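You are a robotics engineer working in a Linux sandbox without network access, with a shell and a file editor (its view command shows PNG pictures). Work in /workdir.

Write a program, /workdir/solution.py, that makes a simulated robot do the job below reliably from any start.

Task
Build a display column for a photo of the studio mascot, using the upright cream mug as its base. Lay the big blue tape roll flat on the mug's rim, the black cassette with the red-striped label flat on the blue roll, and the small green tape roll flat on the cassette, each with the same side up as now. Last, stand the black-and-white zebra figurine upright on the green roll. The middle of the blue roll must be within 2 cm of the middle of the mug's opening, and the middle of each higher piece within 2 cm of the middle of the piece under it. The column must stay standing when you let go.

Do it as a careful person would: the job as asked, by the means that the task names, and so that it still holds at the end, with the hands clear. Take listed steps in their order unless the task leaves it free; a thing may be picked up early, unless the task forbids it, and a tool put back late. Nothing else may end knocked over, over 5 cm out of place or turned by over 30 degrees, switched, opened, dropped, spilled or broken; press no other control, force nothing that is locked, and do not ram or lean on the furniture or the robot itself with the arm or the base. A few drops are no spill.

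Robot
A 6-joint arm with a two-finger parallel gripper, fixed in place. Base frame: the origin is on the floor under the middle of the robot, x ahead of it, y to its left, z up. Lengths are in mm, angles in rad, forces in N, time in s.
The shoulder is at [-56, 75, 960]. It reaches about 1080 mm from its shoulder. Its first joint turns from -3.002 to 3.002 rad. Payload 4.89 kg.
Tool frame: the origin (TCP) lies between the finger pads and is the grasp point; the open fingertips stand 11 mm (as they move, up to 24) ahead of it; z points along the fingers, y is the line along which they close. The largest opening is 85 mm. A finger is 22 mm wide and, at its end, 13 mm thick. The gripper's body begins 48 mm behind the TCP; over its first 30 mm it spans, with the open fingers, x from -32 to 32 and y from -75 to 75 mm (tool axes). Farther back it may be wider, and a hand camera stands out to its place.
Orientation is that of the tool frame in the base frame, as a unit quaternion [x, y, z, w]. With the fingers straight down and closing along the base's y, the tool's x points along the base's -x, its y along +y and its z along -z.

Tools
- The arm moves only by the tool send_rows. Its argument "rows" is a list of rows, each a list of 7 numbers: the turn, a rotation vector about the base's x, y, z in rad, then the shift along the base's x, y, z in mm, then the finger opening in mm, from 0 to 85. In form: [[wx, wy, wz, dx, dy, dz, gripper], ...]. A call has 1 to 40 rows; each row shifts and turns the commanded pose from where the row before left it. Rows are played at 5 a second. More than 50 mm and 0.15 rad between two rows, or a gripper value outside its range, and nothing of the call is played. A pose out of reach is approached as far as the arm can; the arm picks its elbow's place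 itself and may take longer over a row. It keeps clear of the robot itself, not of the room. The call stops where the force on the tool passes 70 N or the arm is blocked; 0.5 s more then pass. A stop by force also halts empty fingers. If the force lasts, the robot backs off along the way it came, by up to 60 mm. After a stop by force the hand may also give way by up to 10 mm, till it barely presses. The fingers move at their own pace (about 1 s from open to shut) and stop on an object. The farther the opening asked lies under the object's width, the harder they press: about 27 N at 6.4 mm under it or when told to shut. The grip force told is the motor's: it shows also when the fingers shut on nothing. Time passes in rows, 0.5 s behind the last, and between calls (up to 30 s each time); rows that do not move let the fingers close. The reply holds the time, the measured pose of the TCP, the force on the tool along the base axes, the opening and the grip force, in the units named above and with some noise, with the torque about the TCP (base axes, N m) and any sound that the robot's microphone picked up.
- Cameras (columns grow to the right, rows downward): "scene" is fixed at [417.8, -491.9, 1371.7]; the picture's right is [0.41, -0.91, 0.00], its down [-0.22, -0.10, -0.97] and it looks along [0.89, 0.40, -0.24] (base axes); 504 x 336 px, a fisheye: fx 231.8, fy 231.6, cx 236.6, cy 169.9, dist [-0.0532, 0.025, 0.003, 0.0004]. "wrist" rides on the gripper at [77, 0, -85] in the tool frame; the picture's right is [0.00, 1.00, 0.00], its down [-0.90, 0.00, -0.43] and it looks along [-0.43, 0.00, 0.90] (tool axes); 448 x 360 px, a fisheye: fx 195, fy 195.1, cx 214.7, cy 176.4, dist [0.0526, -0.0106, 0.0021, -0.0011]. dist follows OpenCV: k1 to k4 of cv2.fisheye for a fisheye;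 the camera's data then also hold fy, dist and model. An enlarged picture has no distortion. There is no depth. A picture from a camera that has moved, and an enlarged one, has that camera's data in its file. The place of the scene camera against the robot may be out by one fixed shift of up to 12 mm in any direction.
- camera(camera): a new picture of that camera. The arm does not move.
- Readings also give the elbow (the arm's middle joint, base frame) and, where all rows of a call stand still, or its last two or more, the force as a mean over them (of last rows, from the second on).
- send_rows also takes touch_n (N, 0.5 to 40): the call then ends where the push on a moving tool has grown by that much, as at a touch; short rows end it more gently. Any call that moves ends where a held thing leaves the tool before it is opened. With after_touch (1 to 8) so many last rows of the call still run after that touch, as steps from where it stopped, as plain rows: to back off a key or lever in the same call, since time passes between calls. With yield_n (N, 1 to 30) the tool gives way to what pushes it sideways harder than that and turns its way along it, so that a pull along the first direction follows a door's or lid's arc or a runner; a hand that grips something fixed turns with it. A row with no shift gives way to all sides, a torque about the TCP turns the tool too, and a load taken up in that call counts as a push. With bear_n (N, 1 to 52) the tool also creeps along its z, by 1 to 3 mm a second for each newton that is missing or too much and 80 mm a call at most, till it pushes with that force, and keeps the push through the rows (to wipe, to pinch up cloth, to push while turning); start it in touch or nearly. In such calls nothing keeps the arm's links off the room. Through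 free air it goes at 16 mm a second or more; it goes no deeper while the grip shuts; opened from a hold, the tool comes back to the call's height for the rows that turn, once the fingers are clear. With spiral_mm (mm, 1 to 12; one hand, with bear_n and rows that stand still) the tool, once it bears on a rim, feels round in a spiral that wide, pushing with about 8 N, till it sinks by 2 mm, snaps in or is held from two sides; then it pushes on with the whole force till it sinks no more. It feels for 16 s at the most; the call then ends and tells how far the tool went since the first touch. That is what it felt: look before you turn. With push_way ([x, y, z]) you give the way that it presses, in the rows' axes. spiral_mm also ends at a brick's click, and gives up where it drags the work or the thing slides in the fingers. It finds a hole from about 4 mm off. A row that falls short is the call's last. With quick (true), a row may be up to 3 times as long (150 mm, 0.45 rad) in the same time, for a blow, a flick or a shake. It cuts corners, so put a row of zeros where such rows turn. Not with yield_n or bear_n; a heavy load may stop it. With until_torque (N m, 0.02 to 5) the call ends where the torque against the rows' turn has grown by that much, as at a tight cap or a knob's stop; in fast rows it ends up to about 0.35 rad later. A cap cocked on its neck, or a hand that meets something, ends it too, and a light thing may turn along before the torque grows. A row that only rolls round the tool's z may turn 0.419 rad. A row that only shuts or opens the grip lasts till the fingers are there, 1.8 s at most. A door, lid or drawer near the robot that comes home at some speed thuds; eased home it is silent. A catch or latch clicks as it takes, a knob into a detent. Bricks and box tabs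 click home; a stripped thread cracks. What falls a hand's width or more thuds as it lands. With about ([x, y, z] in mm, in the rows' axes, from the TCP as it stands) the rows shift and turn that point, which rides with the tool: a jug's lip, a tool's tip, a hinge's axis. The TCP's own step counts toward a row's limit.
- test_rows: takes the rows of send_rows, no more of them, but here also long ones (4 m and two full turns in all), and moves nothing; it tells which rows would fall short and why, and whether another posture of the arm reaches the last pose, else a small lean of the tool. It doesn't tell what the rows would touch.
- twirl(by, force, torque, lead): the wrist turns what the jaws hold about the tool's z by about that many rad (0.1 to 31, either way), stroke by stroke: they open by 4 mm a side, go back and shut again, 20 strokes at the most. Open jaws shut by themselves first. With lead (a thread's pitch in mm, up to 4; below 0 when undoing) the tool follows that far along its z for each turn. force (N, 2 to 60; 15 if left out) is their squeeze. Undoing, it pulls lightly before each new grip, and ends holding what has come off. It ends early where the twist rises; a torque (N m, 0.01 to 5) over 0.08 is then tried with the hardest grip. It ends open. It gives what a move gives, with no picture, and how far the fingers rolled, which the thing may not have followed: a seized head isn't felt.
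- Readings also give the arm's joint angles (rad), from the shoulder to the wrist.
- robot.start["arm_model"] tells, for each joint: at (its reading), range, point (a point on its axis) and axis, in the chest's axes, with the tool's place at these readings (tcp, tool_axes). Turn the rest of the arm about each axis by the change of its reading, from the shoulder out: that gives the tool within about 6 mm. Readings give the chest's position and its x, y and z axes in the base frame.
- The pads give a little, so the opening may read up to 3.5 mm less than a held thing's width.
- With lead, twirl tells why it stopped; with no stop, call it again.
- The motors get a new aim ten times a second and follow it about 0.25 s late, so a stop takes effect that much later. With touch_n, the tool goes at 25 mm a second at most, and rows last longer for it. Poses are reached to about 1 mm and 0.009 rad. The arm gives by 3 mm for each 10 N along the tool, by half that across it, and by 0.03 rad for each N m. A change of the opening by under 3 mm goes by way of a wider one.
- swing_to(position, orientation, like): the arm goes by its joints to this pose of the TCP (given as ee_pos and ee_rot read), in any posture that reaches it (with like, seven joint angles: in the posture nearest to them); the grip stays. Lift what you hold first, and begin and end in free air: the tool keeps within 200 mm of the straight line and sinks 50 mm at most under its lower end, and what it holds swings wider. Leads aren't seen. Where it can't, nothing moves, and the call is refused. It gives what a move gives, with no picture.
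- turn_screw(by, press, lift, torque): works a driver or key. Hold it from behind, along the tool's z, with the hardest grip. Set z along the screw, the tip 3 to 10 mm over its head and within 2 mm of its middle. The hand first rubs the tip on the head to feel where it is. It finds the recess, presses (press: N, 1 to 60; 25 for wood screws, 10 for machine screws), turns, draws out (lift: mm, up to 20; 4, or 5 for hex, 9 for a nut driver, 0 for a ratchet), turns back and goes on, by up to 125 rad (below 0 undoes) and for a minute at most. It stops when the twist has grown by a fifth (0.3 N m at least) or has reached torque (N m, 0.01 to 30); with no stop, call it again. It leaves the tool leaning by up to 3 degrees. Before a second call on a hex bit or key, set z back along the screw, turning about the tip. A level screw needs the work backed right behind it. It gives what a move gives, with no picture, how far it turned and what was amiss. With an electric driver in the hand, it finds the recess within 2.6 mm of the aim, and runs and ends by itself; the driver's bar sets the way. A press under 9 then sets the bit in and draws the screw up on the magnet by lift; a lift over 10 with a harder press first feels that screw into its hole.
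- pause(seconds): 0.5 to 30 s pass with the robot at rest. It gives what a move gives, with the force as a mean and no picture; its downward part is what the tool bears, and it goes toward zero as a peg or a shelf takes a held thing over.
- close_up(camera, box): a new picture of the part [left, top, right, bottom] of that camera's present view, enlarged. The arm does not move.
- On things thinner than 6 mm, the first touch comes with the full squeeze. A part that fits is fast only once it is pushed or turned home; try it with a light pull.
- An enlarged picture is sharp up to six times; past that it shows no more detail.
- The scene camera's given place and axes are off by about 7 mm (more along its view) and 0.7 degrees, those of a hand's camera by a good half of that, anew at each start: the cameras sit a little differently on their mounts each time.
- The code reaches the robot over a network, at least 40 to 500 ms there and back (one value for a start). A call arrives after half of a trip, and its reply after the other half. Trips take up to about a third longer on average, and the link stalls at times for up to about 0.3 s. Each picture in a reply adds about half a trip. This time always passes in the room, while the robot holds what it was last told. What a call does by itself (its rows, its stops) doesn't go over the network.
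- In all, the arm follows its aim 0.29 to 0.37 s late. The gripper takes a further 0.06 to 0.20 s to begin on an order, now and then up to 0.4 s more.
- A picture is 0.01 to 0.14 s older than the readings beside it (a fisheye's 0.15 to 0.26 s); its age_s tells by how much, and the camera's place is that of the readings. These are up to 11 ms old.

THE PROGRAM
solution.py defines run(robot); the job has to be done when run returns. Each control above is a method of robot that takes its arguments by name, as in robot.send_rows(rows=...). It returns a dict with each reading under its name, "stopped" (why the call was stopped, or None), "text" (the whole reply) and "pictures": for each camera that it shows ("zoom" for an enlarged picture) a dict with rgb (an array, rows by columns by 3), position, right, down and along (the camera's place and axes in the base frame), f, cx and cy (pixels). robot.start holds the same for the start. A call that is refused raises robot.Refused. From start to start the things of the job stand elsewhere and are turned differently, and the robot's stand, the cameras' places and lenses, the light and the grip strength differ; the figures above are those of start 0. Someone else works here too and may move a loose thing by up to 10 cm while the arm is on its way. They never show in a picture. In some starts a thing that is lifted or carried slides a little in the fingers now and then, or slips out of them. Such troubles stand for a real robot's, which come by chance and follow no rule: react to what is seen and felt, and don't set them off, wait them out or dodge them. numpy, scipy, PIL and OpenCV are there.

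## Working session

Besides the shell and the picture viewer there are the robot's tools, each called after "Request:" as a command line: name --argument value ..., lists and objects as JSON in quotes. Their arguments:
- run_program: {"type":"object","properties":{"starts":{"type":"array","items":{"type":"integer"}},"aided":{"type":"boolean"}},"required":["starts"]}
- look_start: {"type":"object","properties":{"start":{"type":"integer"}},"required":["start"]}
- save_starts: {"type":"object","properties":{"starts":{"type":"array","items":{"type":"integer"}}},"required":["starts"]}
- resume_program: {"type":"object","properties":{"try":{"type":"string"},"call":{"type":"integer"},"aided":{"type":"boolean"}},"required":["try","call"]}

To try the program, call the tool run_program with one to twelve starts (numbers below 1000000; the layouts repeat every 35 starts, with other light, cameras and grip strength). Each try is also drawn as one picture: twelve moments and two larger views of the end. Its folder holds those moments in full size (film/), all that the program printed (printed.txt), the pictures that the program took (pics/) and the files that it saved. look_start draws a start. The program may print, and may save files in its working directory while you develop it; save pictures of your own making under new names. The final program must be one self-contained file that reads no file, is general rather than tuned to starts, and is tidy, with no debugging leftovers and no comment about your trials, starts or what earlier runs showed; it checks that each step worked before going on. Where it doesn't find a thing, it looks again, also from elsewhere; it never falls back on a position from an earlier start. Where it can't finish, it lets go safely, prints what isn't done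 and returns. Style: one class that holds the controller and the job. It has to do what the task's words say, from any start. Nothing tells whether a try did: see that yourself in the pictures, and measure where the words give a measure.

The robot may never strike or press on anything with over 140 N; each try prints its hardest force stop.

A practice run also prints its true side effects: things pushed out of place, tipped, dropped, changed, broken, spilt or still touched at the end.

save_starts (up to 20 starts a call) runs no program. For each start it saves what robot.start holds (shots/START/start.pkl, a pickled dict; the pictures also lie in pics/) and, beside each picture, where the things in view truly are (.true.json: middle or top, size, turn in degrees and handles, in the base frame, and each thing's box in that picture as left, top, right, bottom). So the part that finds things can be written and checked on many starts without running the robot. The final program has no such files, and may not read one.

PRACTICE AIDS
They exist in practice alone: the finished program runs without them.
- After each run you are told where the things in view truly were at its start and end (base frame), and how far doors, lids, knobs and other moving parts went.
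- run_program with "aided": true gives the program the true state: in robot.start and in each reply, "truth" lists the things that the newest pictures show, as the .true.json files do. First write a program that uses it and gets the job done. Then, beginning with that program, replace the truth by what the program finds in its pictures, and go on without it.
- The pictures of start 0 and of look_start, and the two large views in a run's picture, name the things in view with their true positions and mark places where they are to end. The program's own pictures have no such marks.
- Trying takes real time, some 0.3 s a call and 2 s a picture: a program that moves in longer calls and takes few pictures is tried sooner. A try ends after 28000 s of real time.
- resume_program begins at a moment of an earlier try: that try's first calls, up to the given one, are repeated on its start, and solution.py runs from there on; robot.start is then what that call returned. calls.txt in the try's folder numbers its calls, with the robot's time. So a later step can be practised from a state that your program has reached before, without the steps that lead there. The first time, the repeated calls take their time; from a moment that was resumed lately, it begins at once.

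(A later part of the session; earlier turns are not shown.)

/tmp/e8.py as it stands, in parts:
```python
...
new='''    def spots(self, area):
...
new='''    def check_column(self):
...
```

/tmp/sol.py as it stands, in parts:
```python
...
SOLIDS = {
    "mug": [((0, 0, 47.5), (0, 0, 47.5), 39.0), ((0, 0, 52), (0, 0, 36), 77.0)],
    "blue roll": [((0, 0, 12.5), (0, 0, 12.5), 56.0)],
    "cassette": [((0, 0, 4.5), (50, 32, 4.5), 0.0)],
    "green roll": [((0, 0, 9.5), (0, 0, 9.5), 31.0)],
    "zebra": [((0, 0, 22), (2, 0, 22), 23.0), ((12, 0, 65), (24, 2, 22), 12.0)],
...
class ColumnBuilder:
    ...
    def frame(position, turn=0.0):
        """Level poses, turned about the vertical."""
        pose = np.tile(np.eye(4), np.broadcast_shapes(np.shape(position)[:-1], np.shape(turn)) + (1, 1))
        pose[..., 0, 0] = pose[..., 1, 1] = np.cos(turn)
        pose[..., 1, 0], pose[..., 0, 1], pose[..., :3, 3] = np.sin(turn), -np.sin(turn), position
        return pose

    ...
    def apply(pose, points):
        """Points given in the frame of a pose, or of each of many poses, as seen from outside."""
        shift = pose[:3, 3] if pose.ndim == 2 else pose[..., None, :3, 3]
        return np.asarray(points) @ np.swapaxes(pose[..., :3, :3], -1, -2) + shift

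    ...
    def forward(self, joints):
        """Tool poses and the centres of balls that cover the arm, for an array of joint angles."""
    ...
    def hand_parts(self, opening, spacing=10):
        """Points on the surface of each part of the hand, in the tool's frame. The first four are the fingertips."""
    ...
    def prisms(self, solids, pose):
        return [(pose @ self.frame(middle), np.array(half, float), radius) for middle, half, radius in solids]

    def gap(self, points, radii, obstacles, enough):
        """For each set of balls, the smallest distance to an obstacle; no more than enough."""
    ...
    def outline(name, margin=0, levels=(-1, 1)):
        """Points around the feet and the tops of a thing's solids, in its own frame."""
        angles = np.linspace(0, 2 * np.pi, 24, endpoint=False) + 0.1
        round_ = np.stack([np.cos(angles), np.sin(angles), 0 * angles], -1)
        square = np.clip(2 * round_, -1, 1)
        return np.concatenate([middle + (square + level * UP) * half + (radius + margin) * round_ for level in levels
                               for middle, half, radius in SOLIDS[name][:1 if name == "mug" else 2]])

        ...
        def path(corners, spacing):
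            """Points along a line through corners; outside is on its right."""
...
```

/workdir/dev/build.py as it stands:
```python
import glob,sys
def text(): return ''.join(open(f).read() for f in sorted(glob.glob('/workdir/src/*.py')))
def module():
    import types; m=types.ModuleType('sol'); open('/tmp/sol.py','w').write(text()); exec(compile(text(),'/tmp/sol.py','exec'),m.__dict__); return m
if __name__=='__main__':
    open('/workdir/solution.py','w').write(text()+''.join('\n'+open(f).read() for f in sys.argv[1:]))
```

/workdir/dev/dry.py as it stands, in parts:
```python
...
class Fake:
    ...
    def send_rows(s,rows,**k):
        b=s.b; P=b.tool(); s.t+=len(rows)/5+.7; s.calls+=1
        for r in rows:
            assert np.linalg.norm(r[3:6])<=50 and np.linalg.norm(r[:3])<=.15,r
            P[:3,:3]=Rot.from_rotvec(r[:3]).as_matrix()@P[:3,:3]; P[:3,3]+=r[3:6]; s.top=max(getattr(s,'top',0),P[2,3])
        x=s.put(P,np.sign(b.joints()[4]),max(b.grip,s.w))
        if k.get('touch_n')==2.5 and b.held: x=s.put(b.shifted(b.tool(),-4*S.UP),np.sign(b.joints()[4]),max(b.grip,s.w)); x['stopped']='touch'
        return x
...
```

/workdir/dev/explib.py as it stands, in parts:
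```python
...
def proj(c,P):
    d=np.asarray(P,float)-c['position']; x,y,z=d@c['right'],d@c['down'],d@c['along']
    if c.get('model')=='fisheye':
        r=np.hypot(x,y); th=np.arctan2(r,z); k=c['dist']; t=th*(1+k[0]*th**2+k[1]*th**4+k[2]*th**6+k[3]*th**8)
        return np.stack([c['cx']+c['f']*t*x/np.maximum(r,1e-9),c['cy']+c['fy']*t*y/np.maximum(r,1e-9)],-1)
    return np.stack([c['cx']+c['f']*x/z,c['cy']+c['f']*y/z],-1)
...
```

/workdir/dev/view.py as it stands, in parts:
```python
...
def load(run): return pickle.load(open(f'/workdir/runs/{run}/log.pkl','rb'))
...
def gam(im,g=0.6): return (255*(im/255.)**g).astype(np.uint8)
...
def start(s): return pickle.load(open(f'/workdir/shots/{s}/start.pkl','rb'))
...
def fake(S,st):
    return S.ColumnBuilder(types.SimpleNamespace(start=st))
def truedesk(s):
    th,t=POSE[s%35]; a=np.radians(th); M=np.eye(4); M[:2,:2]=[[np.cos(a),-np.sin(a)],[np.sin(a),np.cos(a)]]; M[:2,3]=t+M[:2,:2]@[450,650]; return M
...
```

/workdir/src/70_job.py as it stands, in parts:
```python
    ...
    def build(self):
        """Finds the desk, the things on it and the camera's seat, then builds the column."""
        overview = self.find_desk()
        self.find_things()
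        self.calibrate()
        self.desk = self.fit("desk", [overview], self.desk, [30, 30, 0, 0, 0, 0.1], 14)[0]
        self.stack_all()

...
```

```bash
cd /workdir/dev && cat > pp.py <<'E'
import sys,glob,os
from PIL import Image,ImageDraw
d=glob.glob(f'/workdir/runs/{sys.argv[1]}')[0]; a,b=int(sys.argv[2]),int(sys.argv[3]); s=int(sys.argv[4]) if len(sys.argv)>4 else 300
calls=[l.split() for l in open(d+'/calls.txt')]; cs=[c for c in calls if c[3] in('close_up','camera')]
fs=sorted([f for f in glob.glob(d+'/pics/*.png') if not os.path.basename(f).startswith('000')],key=lambda f:int(os.path.basename(f).split('_')[0]))
print(len(cs),len(fs))
sel=[(c,f) for c,f in zip(cs,fs) if a<=int(c[0])<=b]; n=1800//s
W=Image.new('RGB',(s*n,s*((len(sel)+n-1)//n)))
for i,(c,f) in enumerate(sel):
    im=Image.open(f).convert('RGB').resize((s,s)); ImageDraw.Draw(im).text((3,3),f'{c[0]} {os.path.basename(f)[:4]}',fill=(255,255,0)); W.paste(im,(s*(i%n),s*(i//n)))
W.save('/tmp/m.png')
E
python3 pp.py 051_start368 58 150
```

```text
904 904
```

View /tmp/m.png

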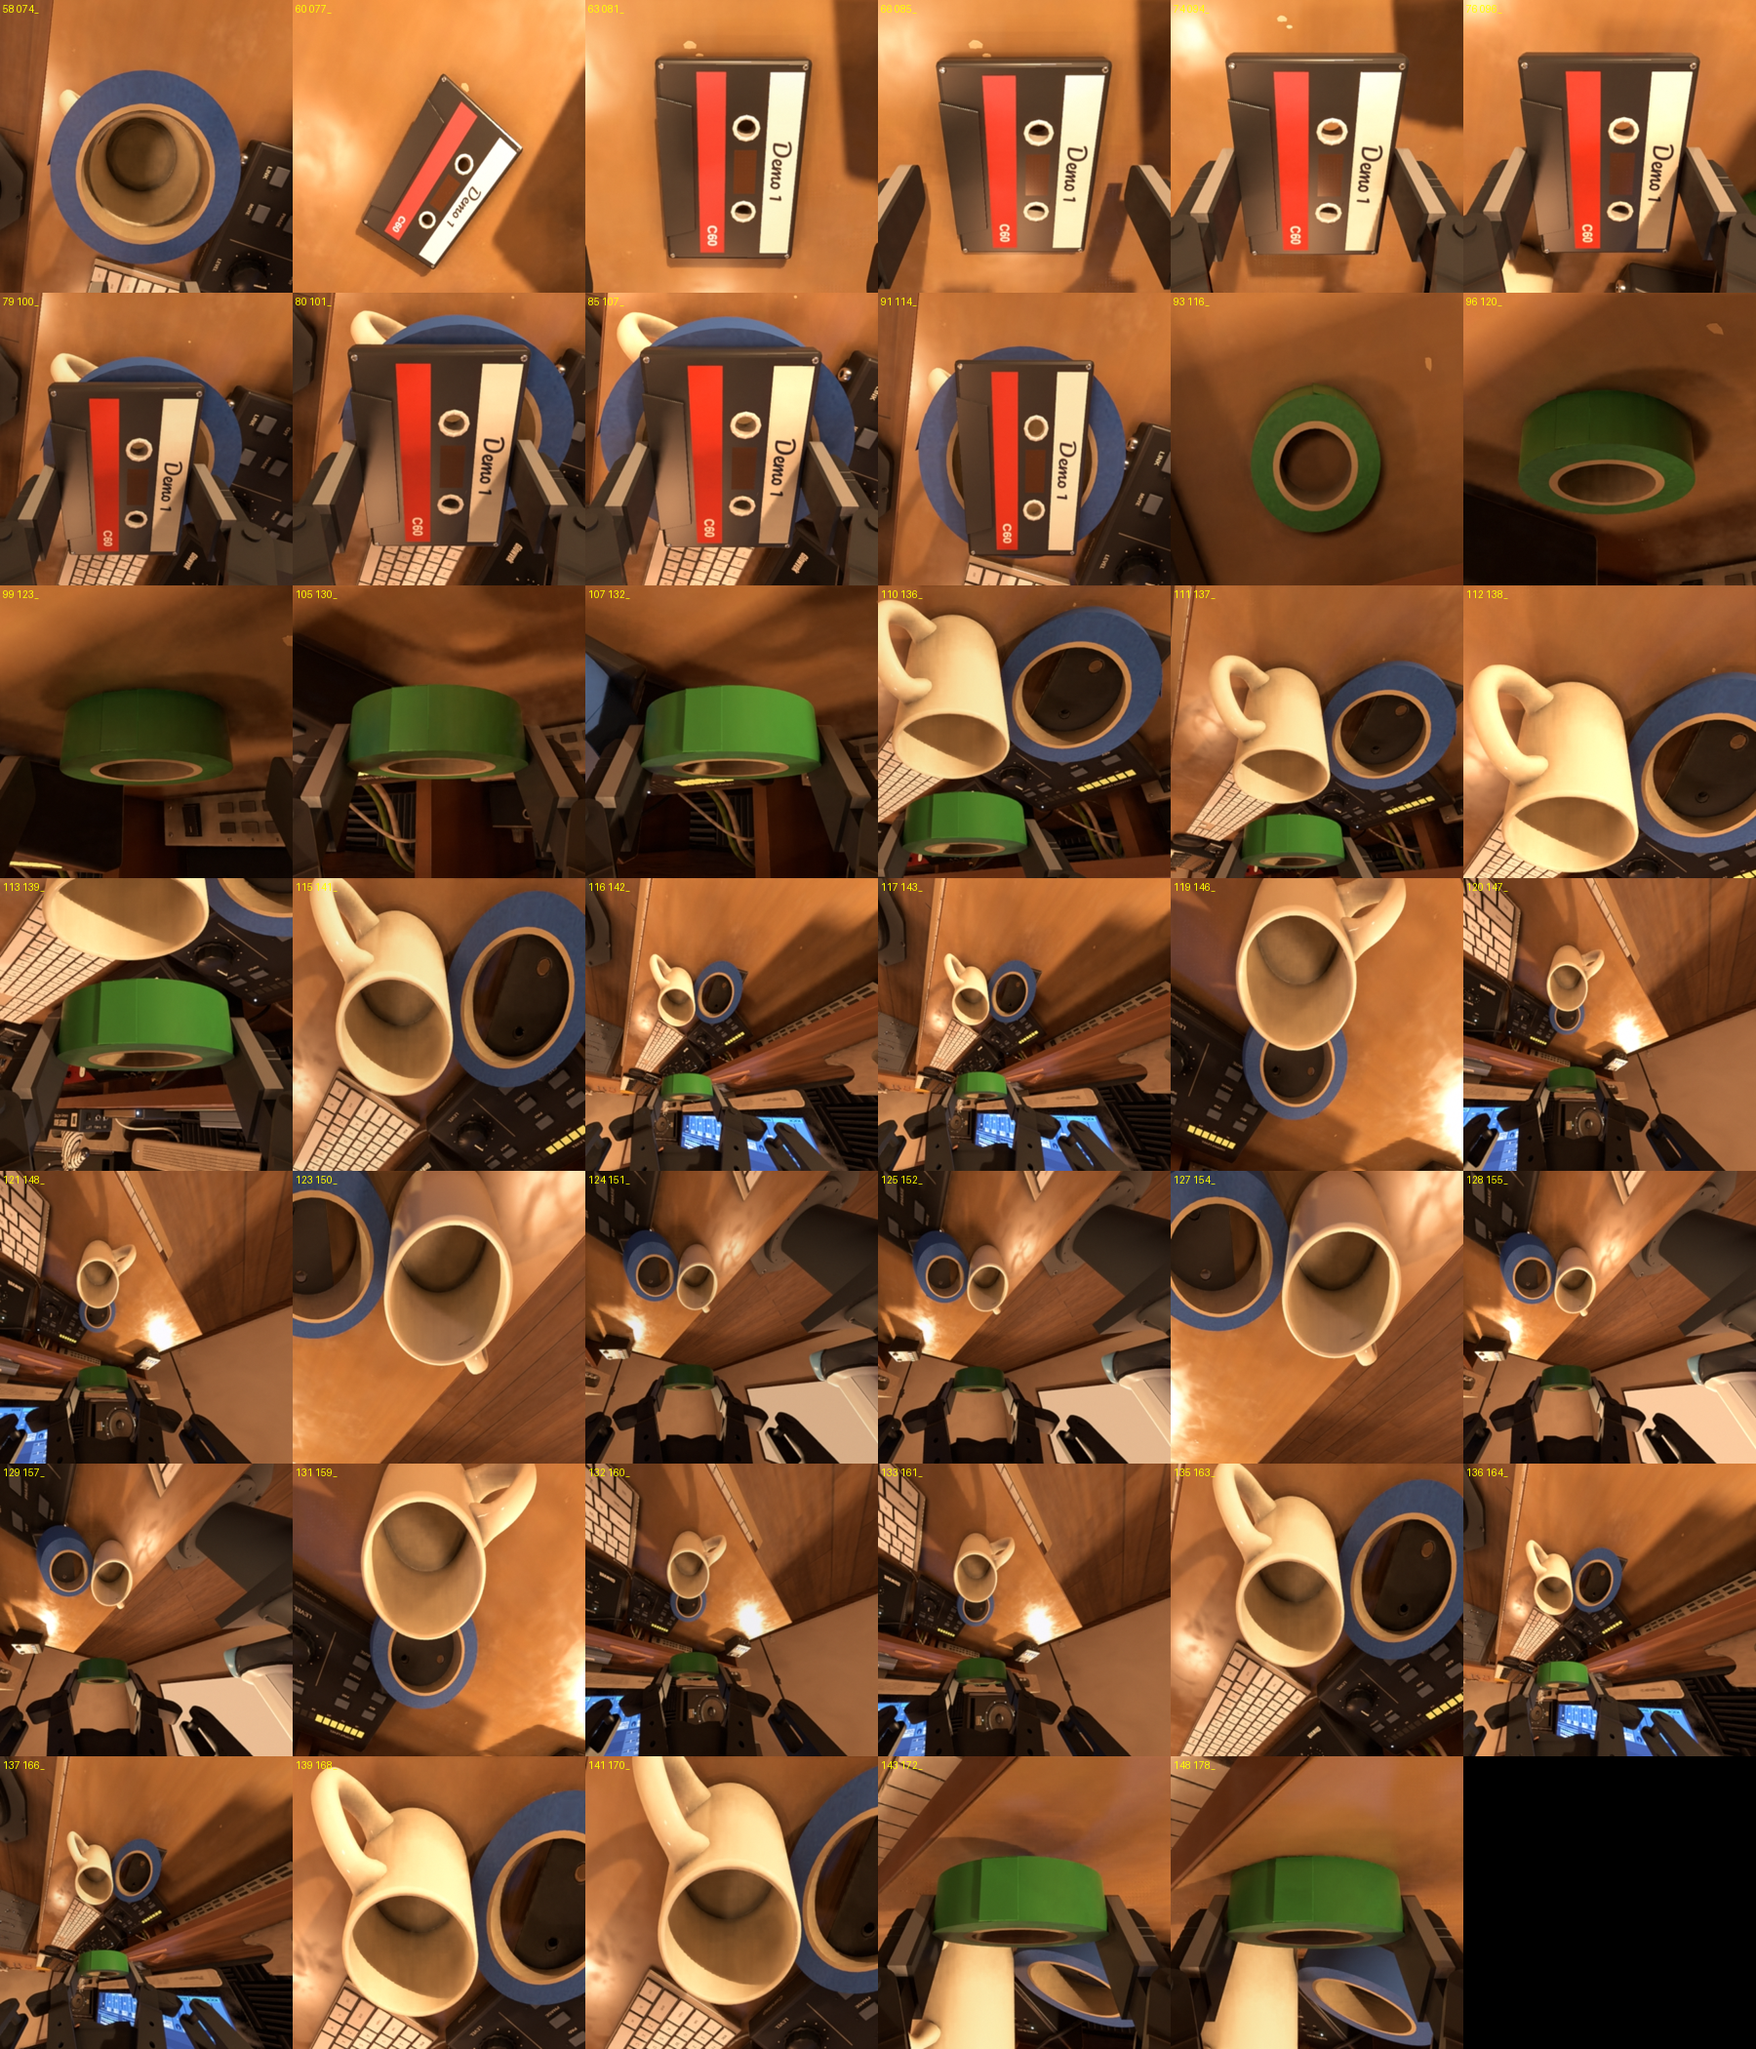

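```bash
cd /workdir/src; sed -n '/def obstacles/,/def clearance/p' 10_geometry.py; cd /workdir/runs/051_start368; cat pics/000_wrist.json; for n in 114 116 120 123 130 132 136; do cat pics/${n}_zoom.json; echo; done
```

```text
    def obstacles(self, without=()):
        """Upright prisms with rounded corners: pose, half sizes, corner radius."""
        found = [(self.desk @ self.frame([x, y, (foot + top) / 2], np.radians(turn)),
                  np.array([length, width, top - foot]) / 2, 0.0)
                 for name, (x, y, length, width, turn, foot, top) in FURNITURE.items() if name not in without]
        for name, pose in self.places.items():
            if name not in without:
                found += self.prisms(SOLIDS[name], pose)
        return found

    def prisms(self, solids, pose):
        return [(pose @ self.frame(middle), np.array(half, float), radius) for middle, half, radius in solids]

    def gap(self, points, radii, obstacles, enough):
        """For each set of balls, the smallest distance to an obstacle; no more than enough."""
        middle = (points.min(-2) + points.max(-2)) / 2
        bound = (np.linalg.norm(points - middle[:, None], axis=-1) + radii).max(-1)
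        smallest = np.full(len(points), float(enough))

        def distance(at, pose, half, radius):
            local = np.abs((at - pose[:3, 3]) @ pose[:3, :3]) - half
            flat = np.hypot(np.maximum(local[..., 0], 0), np.maximum(local[..., 1], 0)) - radius
            flat += np.minimum(np.maximum(local[..., 0], local[..., 1]), 0)
            return (np.hypot(np.maximum(flat, 0), np.maximum(local[..., 2], 0))
                    + np.minimum(np.maximum(flat, local[..., 2]), 0))

        for obstacle in obstacles:
            near = distance(middle, *obstacle) - bound < smallest
            if near.any():
                smallest[near] = np.minimum(smallest[near], (distance(points[near], *obstacle) - radii).min(-1))
        return smallest

    def landing(self, name, pose):
        """Where a thing that falls straight down from a pose comes to lie flat, with the same side up."""
        under = [other for other in self.column if ORDER.index(other) < ORDER.index(name)]
        solids = self.obstacles(ORDER)
        for other in under:
            solids += self.prisms(SOLIDS[other][:1], self.places[other])
        heights = np.arange(round(self.span(name, pose)[0]) + 8, DESK_TOP - 1, -1)
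        drop = self.grid([pose[0, 3]], [pose[1, 3]], heights)
        height = drop[self.gap(drop[:, None], 0, solids, 1) < 0.5, 2].max(initial=DESK_TOP)
        level = self.frame([*pose[:2, 3], height], self.turn_of(pose))
        return level @ UPTURNED[name][0] if self.is_upturned(name, pose) else level

    def radius(self, name):
        return np.linalg.norm(self.outline(name)[:, :2], axis=1).max()

    def span(self, name, pose):
        """The heights of a thing's lowest and highest points."""
        heights = self.apply(pose, self.outline(name))[:, 2]
        return heights.min(), heights.max()

    @staticmethod
    def is_askew(pose):
        return abs(pose[2, 2]) < 0.993

    @staticmethod
    def is_upturned(name, pose):
        return name != "zebra" and pose[2, 2] < -0.2

    def apart(self, name, first, second):
        """How far apart two poses of a thing are; a round thing's turn does not count."""
        points = self.outline(name) if name in TURN_STEP else np.zeros((1, 3))
        return np.linalg.norm(self.apply(first - second, points), axis=1).max()

    def clearance(self, joints, opening=None, touched=(), enough=40, laden=True):
{"position": [278.4, 156.7, 1381.6], "right": [0.0012, 1.0, 0.0005], "down": [0.9022, -0.0013, 0.4313], "along": [0.4313, -0.0001, -0.9022], "f": 195.0, "cx": 214.7, "cy": 176.4, "fy": 195.1, "dist": [0.0526, -0.0106, 0.0021, -0.0011], "model": "fisheye", "age_s": 0.184}{"position": [694.8, -146.7, 1095.6], "right": [0.8627, -0.5057, 0.0], "down": [-0.4554, -0.7768, 0.4348], "along": [-0.2199, -0.3752, -0.9005], "f": 468.9, "cx": 214.7, "cy": 390.8, "age_s": 0.182}
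{"position": [837.5, -137.2, 1144.5], "right": [0.867, 0.4982, -0.0029], "down": [0.3686, -0.6376, 0.6764], "along": [0.3352, -0.5876, -0.7365], "f": 962.9, "cx": 204.8, "cy": 727.4, "age_s": 0.182}
{"position": [882.4, -63.9, 889.3], "right": [0.9989, 0.0476, 0.003], "down": [0.017, -0.4142, 0.9101], "along": [0.0446, -0.9089, -0.4145], "f": 734.2, "cx": 214.0, "cy": 277.5, "age_s": 0.207}
{"position": [873.3, -104.0, 845.4], "right": [0.9907, 0.136, 0.0049], "down": [0.0519, -0.4108, 0.9103], "along": [0.1258, -0.9015, -0.414], "f": 484.1, "cx": 218.3, "cy": 170.1, "age_s": 0.193}
{"position": [853.1, -95.6, 889.3], "right": [0.9924, 0.1228, 0.0025], "down": [0.0489, -0.4137, 0.9091], "along": [0.1126, -0.9021, -0.4166], "f": 474.9, "cx": 208.7, "cy": 141.7, "age_s": 0.181}
{"position": [848.8, -52.7, 889.3], "right": [1.0, -0.0032, -0.0016], "down": [0.0002, -0.4176, 0.9087], "along": [-0.0036, -0.9087, -0.4176], "f": 471.7, "cx": 210.3, "cy": 143.6, "age_s": 0.212}
{"position": [689.1, -55.7, 983.2], "right": [0.9847, -0.1744, -0.0041], "down": [-0.0697, -0.415, 0.9072], "along": [-0.1599, -0.8929, -0.4208], "f": 328.0, "cx": 124.1, "cy": 309.0, "age_s": 0.182}
```

```bash
cd /workdir && cat > solution.py <<'E'
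def run(robot):
    x=robot.send_rows(rows=[[0,0,0,0,0,0,85]])
    print({k:x[k] for k in ('ee_pos','ee_rot','joint angles','opening')})
    robot.camera(camera='scene')
    robot.camera(camera='wrist')
E
```

```text
(no output)
```

Request:
resume_program --try "051_start368" --call 99 --aided true

```text
start 368: the program ran to its end; ended at 200 s after 3 calls; force stops 0; side effects: tape is still touched; masking tape doesn't lie flat; picture: runs/052_start368/film.png
truly, at the start (base frame, mm): masking tape middle [778.0, -56.0, 812.0], turned -135.0 degrees; mug middle [669.0, -159.0, 847.0], turned 111.0 degrees; cassette middle [902.0, -1.0, 804.0], turned -135.0 degrees; insulating tape middle [889.0, -225.0, 809.0], turned -148.0 degrees; zebra figurine middle [437.0, -741.0, 1056.0], turned -157.0 degrees
truly, at the end (base frame, mm): masking tape middle [679.0, -177.0, 915.0], turned -131.0 degrees; mug middle [669.0, -159.0, 847.0], turned 110.0 degrees; insulating tape middle [889.0, -225.0, 809.0], turned -148.0 degrees; zebra figurine middle [437.0, -741.0, 1056.0], turned -157.0 degrees; interface cut button middle [797.0, -272.0, 842.0], slid to -0.0 (shut 0.0, open 2.0); interface link button middle [776.0, -250.0, 836.0], slid to -0.0 (shut 0.0, open 2.0); interface phase button middle [771.0, -297.0, 842.0], slid to -0.0 (shut 0.0, open 2.0); interface mute button middle [750.0, -275.0, 836.0], slid to -0.0 (shut 0.0, open 2.0); audio interface middle [773.0, -331.0, 830.0], turned -136.0 degrees; router input 8 button middle [1018.0, -373.0, 832.0], slid to -0.0 (shut 0.0, open 2.0); router output 8 button middle [1018.0, -373.0, 815.0], slid to -0.0 (shut 0.0, open 2.0); router input 9 button middle [1003.0, -388.0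, 832.0], slid to -0.0 (shut 0.0, open 2.0); router output 9 button middle [1003.0, -388.0, 815.0], slid to -0.0 (shut 0.0, open 2.0); router input 5 button middle [1066.0, -326.0, 832.0], slid to -0.0 (shut 0.0, open 2.0); router output 5 button middle [1066.0, -326.0, 815.0], slid to -0.0 (shut 0.0, open 2.0); router input 10 button middle [989.0, -402.0, 832.0], slid to -0.0 (shut 0.0, open 2.0)
truly, parts that move: interface level dial turns from 0 (shut) to 270 (open) degrees: 130 at the start, 130 to 130 on the way, 130 at the end; piano c 2 key turns from 0 (shut) to 3 (open) degrees: -0 at the start, -0 to -0 on the way, -0 at the end; piano d 2 key turns from 0 (shut) to 3 (open) degrees: -0 at the start, -0 to -0 on the way, -0 at the end; piano e 2 key turns from 0 (shut) to 3 (open) degrees: -0 at the start, -0 to -0 on the way, -0 at the end; piano f 2 key turns from 0 (shut) to 3 (open) degrees: -0 at the start, -0 to -0 on the way, -0 at the end; piano g 2 key turns from 0 (shut) to 3 (open) degrees: -0 at the start, -0 to -0 on the way, -0 at the end; piano a 2 key turns from 0 (shut) to 3 (open) degrees: -0 at the start, -0 to -0 on the way, -0 at the end; piano b 2 key turns from 0 (shut) to 3 (open) degrees: -0 at the start, -0 to -0 on the way, -0 at the end
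{'ee_pos': [889.0, -216.3, 828.9], 'ee_rot': [0.618, 0.707, -0.224, 0.26], 'joint angles': [-0.243, 1.026, 0.0, 1.068, 2.4, 2.21, 1.091], 'opening': 85.3}
```

```bash
cd /workdir/dev && python3 build.py && cat > /tmp/c.py <<'E'
import sys; sys.path.insert(0,'/workdir/dev')
from view import *; import build
S=build.module(); np.set_printoptions(suppress=True,precision=1,linewidth=200)
b=fake(S,start(18)); b.desk=truedesk(18)
j=np.array([[-0.243, 1.026, 1.068, 2.4, 2.21, 1.091]])
P,balls,r=b.forward(j); print(P[0])
col=np.array([676,-177])
for k,(c,q) in enumerate(zip(balls[0],r)):
    d=np.linalg.norm(c[:2]-col); 
    g=[b.gap(c[None,None],q,b.prisms(S.SOLIDS[n],b.frame([*col,z],np.radians(-150))),200)[0] for n,z in(('mug',800),('blue roll',895),('cassette',920))]
    if min(g)<60: print(k,c,q,round(d),np.array(g))
for k,p in enumerate(b.hand_parts(85)):
    print(k,[round(b.gap(b.apply(P,p),0,b.prisms(S.SOLIDS[n],b.frame([*col,z])),200)[0]) for n,z in(('mug',800),('blue roll',895),('cassette',920))])
E
python3 /tmp/c.py; ls ../runs/052_start368/pics ../runs/052_start368/film
```

```text
[[  -0.1    1.     0.1  889.3]
 [   0.8    0.1   -0.6 -216.2]
 [  -0.6    0.    -0.8  829.3]
 [   0.     0.     0.     1. ]]
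17 [ 681.9 -146.8 1021.5] 46 31 [80.5 55.5 46.5]
18 [ 713.  -154.6 1003. ] 46 43 [62.1 37.  28. ]
19 [ 744.2 -162.3  984.5] 46 70 [48.6 19.9 11.9]
20 [ 736.5 -193.3  984.5] 46 63 [46.6 18.8 10.9]
21 [ 752.1 -130.2  984.5] 46 89 [51.3 26.6 22. ]
22 [ 759.3 -101.1  984.5] 46 113 [56.9 39.9 35.8]
23 [766.5 -72.  984.5] 46 139 [68.5 58.8 53.1]
0 [175, 200, 200]
1 [85, 117, 129]
2 [182, 200, 200]
3 [79, 112, 125]
4 [173, 198, 200]
5 [62, 90, 103]
6 [154, 175, 183]
7 [57, 87, 103]
8 [135, 156, 163]
9 [77, 107, 118]
10 [91, 112, 117]
11 [111, 132, 134]
12 [77, 97, 99]
13 [123, 144, 146]
14 [116, 142, 149]
../runs/052_start368/film:
00_0s.png
01_15s.png
02_38s.png
03_56s.png
04_72s.png
05_93s.png
06_103s.png
07_124s.png
08_140s.png
09_158s.png
10_191s.png
11_200s.png

../runs/052_start368/pics:
124_zoom.json
124_zoom.png
126_scene.json
126_scene.png
127_wrist.json
127_wrist.png
```

View /workdir/runs/052_start368/film.png

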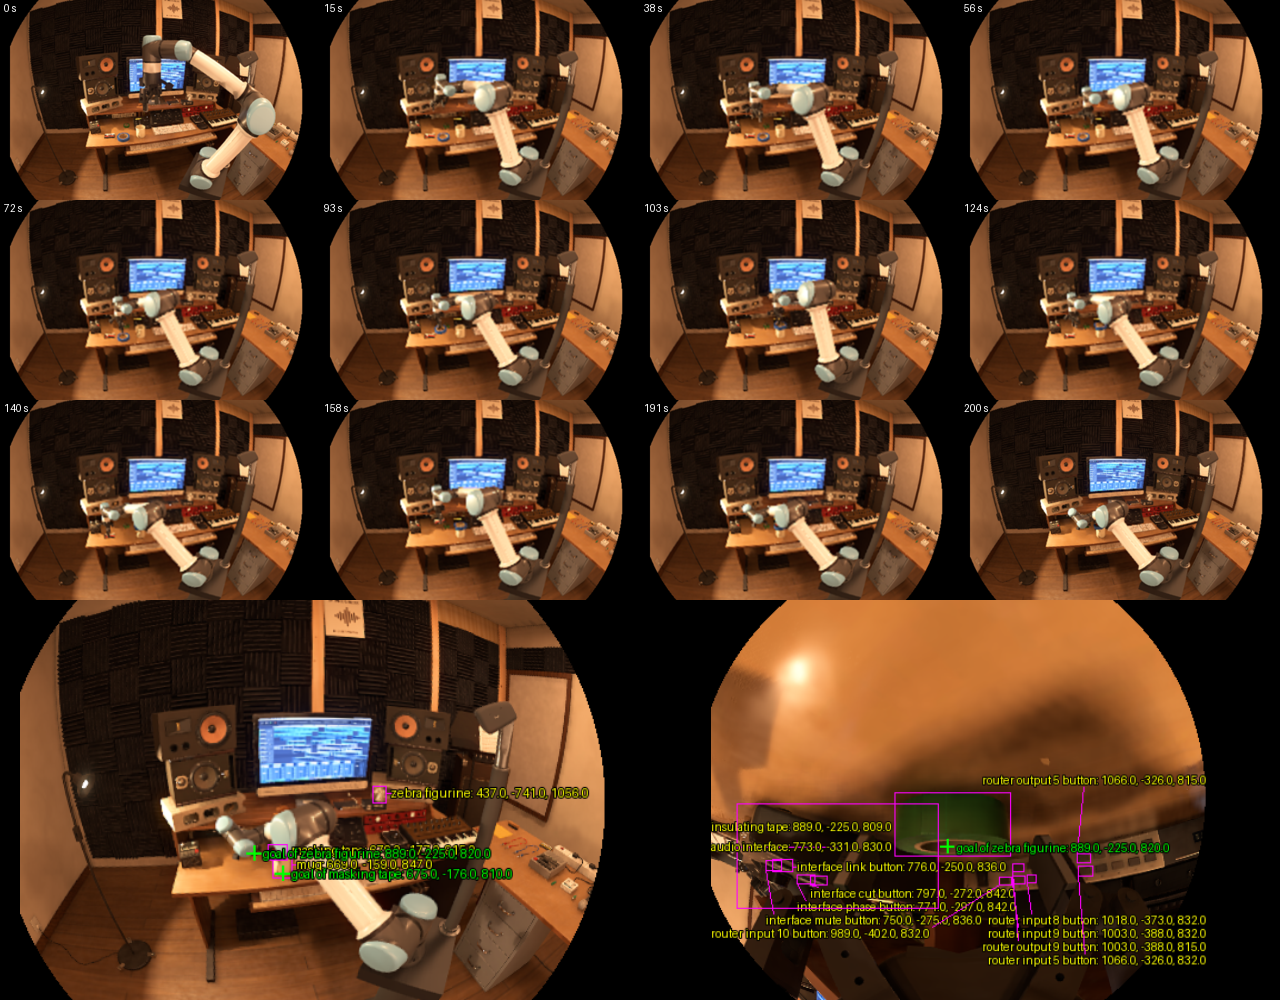

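```bash
cd /workdir && cat > solution.py <<'E'
import pickle
def run(robot):
    x=robot.send_rows(rows=[[0,0,0,0,0,0,85]])
    print({k:x[k] for k in ('ee_pos','ee_rot','joint angles','opening','wrist_force')})
    r=robot.camera(camera='scene'); out=[x,r]
    for t in r.get('truth',[]):
        if 'moves' not in t: print(t)
    p=r['pictures']['scene']; print({k:v for k,v in p.items() if k!='rgb'})
    import sys; sys.path.insert(0,'/workdir/dev')
    import numpy as np
    d=np.array([720,-170,950])-p['position']; v=np.array([d@p['right'],d@p['down'],d@p['along']]); th=np.arctan2(np.hypot(*v[:2]),v[2]); u=v[:2]/np.hypot(*v[:2])*th*p['f']+[p['cx'],p['cy']]
    print(u); u=u.round().astype(int).tolist()
    z=robot.close_up(camera='scene',box=[u[0]-45,u[1]-45,u[0]+45,u[1]+45]); out.append(z)
    pickle.dump(out,open('probe.pkl','wb'))
E
```

```text
(no output)
```

Request:
resume_program --try "051_start368" --call 99 --aided true

```text
start 368: the program ran to its end; ended at 200 s after 3 calls; force stops 0; side effects: tape is still touched; masking tape doesn't lie flat; picture: runs/053_start368/film.png
truly, at the start (base frame, mm): masking tape middle [778.0, -56.0, 812.0], turned -135.0 degrees; mug middle [669.0, -159.0, 847.0], turned 111.0 degrees; cassette middle [902.0, -1.0, 804.0], turned -135.0 degrees; insulating tape middle [889.0, -225.0, 809.0], turned -148.0 degrees; zebra figurine middle [437.0, -741.0, 1056.0], turned -157.0 degrees
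truly, at the end (base frame, mm): masking tape middle [679.0, -177.0, 915.0], turned -131.0 degrees; mug middle [669.0, -159.0, 847.0], turned 110.0 degrees; cassette middle [678.0, -183.0, 933.0], turned -116.0 degrees; insulating tape middle [889.0, -225.0, 809.0], turned -148.0 degrees; zebra figurine middle [437.0, -741.0, 1056.0], turned -157.0 degrees; interface 48v button middle [818.0, -294.0, 848.0], slid to -0.0 (shut 0.0, open 2.0); interface cut button middle [797.0, -272.0, 842.0], slid to -0.0 (shut 0.0, open 2.0); interface link button middle [776.0, -250.0, 836.0], slid to -0.0 (shut 0.0, open 2.0); interface phase button middle [771.0, -297.0, 842.0], slid to -0.0 (shut 0.0, open 2.0); interface mute button middle [750.0, -275.0, 836.0], slid to -0.0 (shut 0.0, open 2.0); audio interface middle [773.0, -331.0, 830.0], turned -136.0 degrees; router input 7 button middle [1032.0, -359.0, 832.0], slid to -0.0 (shut 0.0, open 2.0); router input 8 button middle [1018.0, -373.0, 832.0], slid to -0.0 (shut 0.0, open 2.0); router input 9 button middle [1003.0, -388.0, 832.0], slid to -0.0 (shut 0.0, open 2.0); router output 9 button middle [1003.0, -388.0, 815.0], slid to -0.0 (shut 0.0, open 2.0); router input 5 button middle [1066.0, -326.0, 832.0], slid to -0.0 (shut 0.0, open 2.0)
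truly, parts that move: interface cut button slides from 0 (shut) to 2 (open) mm: -0 at the start, -0 to -0 on the way, -0 at the end; interface link button slides from 0 (shut) to 2 (open) mm: -0 at the start, -0 to -0 on the way, -0 at the end; interface phase button slides from 0 (shut) to 2 (open) mm: -0 at the start, -0 to -0 on the way, -0 at the end; interface mute button slides from 0 (shut) to 2 (open) mm: -0 at the start, -0 to -0 on the way, -0 at the end; router input 8 button slides from 0 (shut) to 2 (open) mm: -0 at the start, -0 to -0 on the way, -0 at the end; router output 8 button slides from 0 (shut) to 2 (open) mm: -0 at the start, -0 to -0 on the way, -0 at the end; router input 9 button slides from 0 (shut) to 2 (open) mm: -0 at the start, -0 to -0 on the way, -0 at the end; router output 9 button slides from 0 (shut) to 2 (open) mm: -0 at the start, -0 to -0 on the way, -0 at the end
{'ee_pos': [889.0, -216.4, 829.0], 'ee_rot': [0.618, 0.707, -0.224, 0.259], 'joint angles': [-0.243, 1.026, 0.0, 1.068, 2.4, 2.21, 1.091], 'opening': 85.3, 'wrist_force': [0.8, 0.8, 0.3]}
{'name': 'masking tape', 'centre': [679.0, -177.0, 915.0], 'size': [112.0, 112.0, 25.0], 'yaw': -131.0, 'tilt': 12, 'foot_top_z': [887.0, 943.0]}
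{'name': 'mug', 'centre': [669.0, -159.0, 847.0], 'size': [116.0, 78.0, 95.0], 'yaw': 110.0, 'tilt': 0, 'foot_top_z': [800.0, 895.0], 'handles': [[650.0, -109.0, 856.0]]}
{'name': 'insulating tape', 'centre': [889.0, -225.0, 809.0], 'size': [62.0, 62.0, 19.0], 'yaw': -148.0, 'tilt': 0, 'foot_top_z': [800.0, 819.0]}
{'name': 'zebra figurine', 'centre': [437.0, -741.0, 1056.0], 'size': [71.0, 46.0, 87.0], 'yaw': -157.0, 'tilt': 0, 'foot_top_z': [1013.0, 1100.0]}
{'name': 'audio interface', 'centre': [773.0, -331.0, 830.0], 'size': [164.0, 170.0, 60.0], 'yaw': -136.0, 'tilt': 0, 'foot_top_z': [800.0, 860.0]}
{'position': array([  60.2,  634.2, 1529.4]), 'right': array([-0.8435, -0.5371,  0.    ]), 'down': array([-0.1912,  0.3003, -0.9345]), 'along': array([ 0.5019, -0.7883, -0.3561]), 'f': 231.8, 'cx': 236.6, 'cy': 169.9, 'fy': 231.6, 'dist': array([-0.0532,  0.025 ,  0.003 ,  0.0004]), 'model': 'fisheye', 'age_s': 0.223}
[212.21186636 203.91550339]
```

```bash
cd /workdir/dev && python3 build.py && cat > /tmp/c.py <<'E'
import sys; sys.path.insert(0,'/workdir/dev')
from view import *; import build
S=build.module(); np.set_printoptions(suppress=True,precision=1,linewidth=200)
b=fake(S,start(18)); b.desk=truedesk(18)
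x,r,z=pickle.load(open('/workdir/runs/053_start368/probe.pkl','rb'))
p=z['pictures']['zoom']; k=2
im=cv2.resize(gam(p['rgb'][...,::-1],.8),None,fx=k,fy=k,interpolation=cv2.INTER_CUBIC); raw=im.copy()
P,balls,R=b.forward(np.delete(x['joint angles'],2)[None])
for c,q in zip(balls[0],R):
    u=proj(p,c[None])[0]; d=(c-p['position'])@p['along']
    cv2.circle(im,tuple((u*k).astype(int).tolist()),int(k*q*p['f']/d),(0,255,0),1)
for n,zz in(('mug',800),):
    for u in proj(p,b.apply(b.frame([676,-177,zz]),b.outline(n))): cv2.circle(im,tuple((u*k).astype(int).tolist()),2,(255,0,0),-1)
cv2.imwrite('/tmp/m.png',np.hstack([raw,im]))
E
python3 /tmp/c.py
```

```text
(no output)
```

View /tmp/m.png

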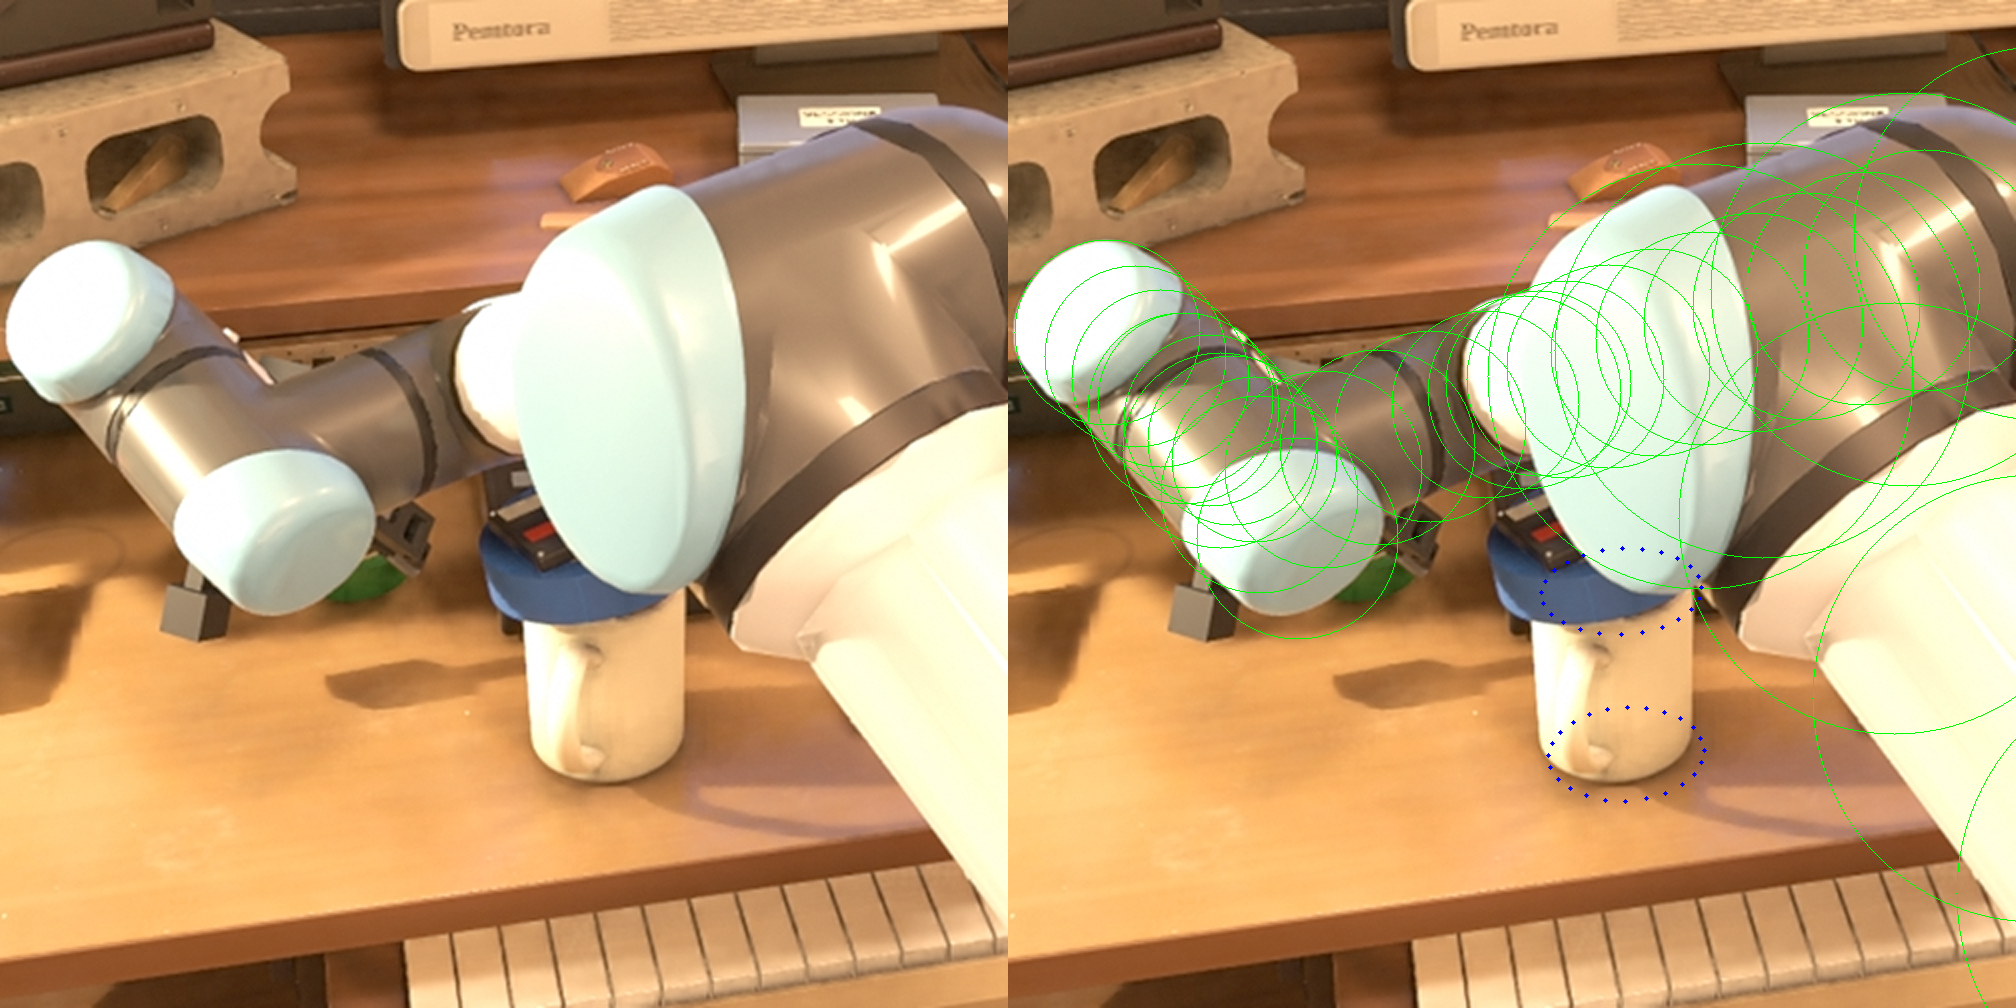

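```bash
cd /workdir && cat > solution.py <<'E'
import pickle, numpy as np
from scipy.spatial.transform import Rotation as R
def show(robot,x):
    T=robot.camera(camera='scene').get('truth',[])
    print(x['ee_pos'],x['joint angles'],[(t['name'][:4],t['centre'],t['tilt'],t['yaw']) for t in T if t['name'] in('cassette','masking tape')])
def run(robot):
    x=robot.send_rows(rows=[[0,0,0,0,0,0,85]]); show(robot,x)
    goal=np.array([889.0, -216.4, 829.0]); G=R.from_quat([0.618, 0.707, -0.224, 0.259])
    for k in range(10,0,-1):
        w=(G*R.from_quat(x['ee_rot']).inv()).as_rotvec()/k; d=(goal-x['ee_pos'])/k
        x=robot.send_rows(rows=[[*w.tolist(),*d.tolist(),85],[0,0,0,0,0,0,85]]); show(robot,x)
E
```

```text
(no output)
```

Request:
resume_program --try "051_start368" --call 96 --aided true

```text
start 368: the program ran to its end; ended at 208 s after 22 calls; force stops 0; side effects: tape is still touched; picture: runs/054_start368/film.png
truly, at the start (base frame, mm): masking tape middle [778.0, -56.0, 812.0], turned -135.0 degrees; mug middle [669.0, -159.0, 847.0], turned 111.0 degrees; cassette middle [902.0, -1.0, 804.0], turned -135.0 degrees; insulating tape middle [889.0, -225.0, 809.0], turned -148.0 degrees; zebra figurine middle [437.0, -741.0, 1056.0], turned -157.0 degrees
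truly, at the end (base frame, mm): masking tape middle [677.0, -177.0, 909.0], turned -131.0 degrees; mug middle [669.0, -159.0, 847.0], turned 110.0 degrees; insulating tape middle [889.0, -225.0, 809.0], turned -148.0 degrees; zebra figurine middle [437.0, -741.0, 1056.0], turned -157.0 degrees; interface cut button middle [797.0, -272.0, 842.0], slid to -0.0 (shut 0.0, open 2.0); interface link button middle [776.0, -250.0, 836.0], slid to -0.0 (shut 0.0, open 2.0); interface phase button middle [771.0, -297.0, 842.0], slid to -0.0 (shut 0.0, open 2.0); interface mute button middle [750.0, -275.0, 836.0], slid to -0.0 (shut 0.0, open 2.0); audio interface middle [773.0, -331.0, 830.0], turned -136.0 degrees; router input 8 button middle [1018.0, -373.0, 832.0], slid to -0.0 (shut 0.0, open 2.0); router input 9 button middle [1003.0, -388.0, 832.0], slid to -0.0 (shut 0.0, open 2.0); router output 9 button middle [1003.0, -388.0, 815.0], slid to -0.0 (shut 0.0, open 2.0); router input 5 button middle [1066.0, -326.0, 832.0], slid to -0.0 (shut 0.0, open 2.0); router output 5 button middle [1066.0, -326.0, 815.0], slid to -0.0 (shut 0.0, open 2.0); router input 10 button middle [989.0, -402.0, 832.0], slid to -0.0 (shut 0.0, open 2.0); interface level dial middle [712.0, -331.0, 846.0], turned to 130.0 degrees (shut 0.0, open 270.0)
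truly, parts that move: interface level dial turns from 0 (shut) to 270 (open) degrees: 130 at the start, 130 to 130 on the way, 130 at the end; piano c 2 key turns from 0 (shut) to 3 (open) degrees: -0 at the start, -0 to -0 on the way, -0 at the end; piano d 2 key turns from 0 (shut) to 3 (open) degrees: -0 at the start, -0 to -0 on the way, -0 at the end; piano e 2 key turns from 0 (shut) to 3 (open) degrees: -0 at the start, -0 to -0 on the way, -0 at the end; piano f 2 key turns from 0 (shut) to 3 (open) degrees: -0 at the start, -0 to -0 on the way, -0 at the end; piano g 2 key turns from 0 (shut) to 3 (open) degrees: -0 at the start, -0 to -0 on the way, -0 at the end; piano a 2 key turns from 0 (shut) to 3 (open) degrees: -0 at the start, -0 to -0 on the way, -0 at the end; piano b 2 key turns from 0 (shut) to 3 (open) degrees: -0 at the start, -0 to -0 on the way, -0 at the end
[888.0, -177.1, 873.3] [-0.19, 0.981, 0.0, 1.0, 2.171, 2.246, 1.264] [('mask', [676.0, -177.0, 907.0], 0, -131.0), ('cass', [677.0, -177.0, 924.0], 0, -120.0)]
[887.9, -181.1, 868.3] [-0.197, 0.981, 0.0, 1.016, 2.206, 2.236, 1.246] [('mask', [676.0, -177.0, 907.0], 0, -131.0), ('cass', [677.0, -177.0, 924.0], 0, -120.0)]
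[888.0, -185.3, 863.6] [-0.201, 0.986, 0.0, 1.028, 2.239, 2.239, 1.229] [('mask', [676.0, -177.0, 907.0], 0, -131.0), ('cass', [677.0, -177.0, 924.0], 0, -120.0)]
[889.0, -188.0, 859.5] [-0.204, 0.995, 0.0, 1.025, 2.248, 2.243, 1.211] [('mask', [676.0, -177.0, 907.0], 0, -131.0), ('cass', [677.0, -177.0, 924.0], 0, -120.0)]
[888.6, -192.1, 855.5] [-0.211, 0.995, 0.0, 1.035, 2.269, 2.227, 1.196] [('mask', [676.0, -177.0, 907.0], 0, -131.0), ('cass', [677.0, -177.0, 924.0], 0, -120.0)]
[888.9, -196.1, 851.2] [-0.216, 1.0, 0.0, 1.04, 2.293, 2.229, 1.18] [('mask', [676.0, -177.0, 907.0], 0, -131.0), ('cass', [677.0, -177.0, 924.0], 0, -120.0)]
[889.3, -200.8, 847.1] [-0.222, 1.005, 0.0, 1.044, 2.313, 2.225, 1.162] [('mask', [676.0, -177.0, 907.0], 0, -131.0), ('cass', [677.0, -177.0, 924.0], 0, -120.0)]
[889.1, -205.6, 841.5] [-0.229, 1.012, 0.0, 1.052, 2.337, 2.22, 1.143] [('mask', [676.0, -177.0, 907.0], 0, -131.0), ('cass', [677.0, -177.0, 924.0], 0, -120.0)]
[888.3, -208.3, 837.5] [-0.232, 1.014, 0.0, 1.061, 2.358, 2.217, 1.127] [('mask', [676.0, -177.0, 907.0], 0, -131.0), ('cass', [677.0, -177.0, 924.0], 0, -120.0)]
[888.9, -212.9, 832.5] [-0.237, 1.025, 0.0, 1.058, 2.37, 2.22, 1.11] [('mask', [676.0, -177.0, 907.0], 0, -131.0), ('cass', [677.0, -177.0, 924.0], 0, -120.0)]
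[889.2, -216.2, 830.7] [-0.243, 1.025, 0.0, 1.068, 2.398, 2.21, 1.093] [('mask', [677.0, -177.0, 909.0], 3, -131.0), ('cass', [677.0, -179.0, 926.0], 3, -119.0)]
```

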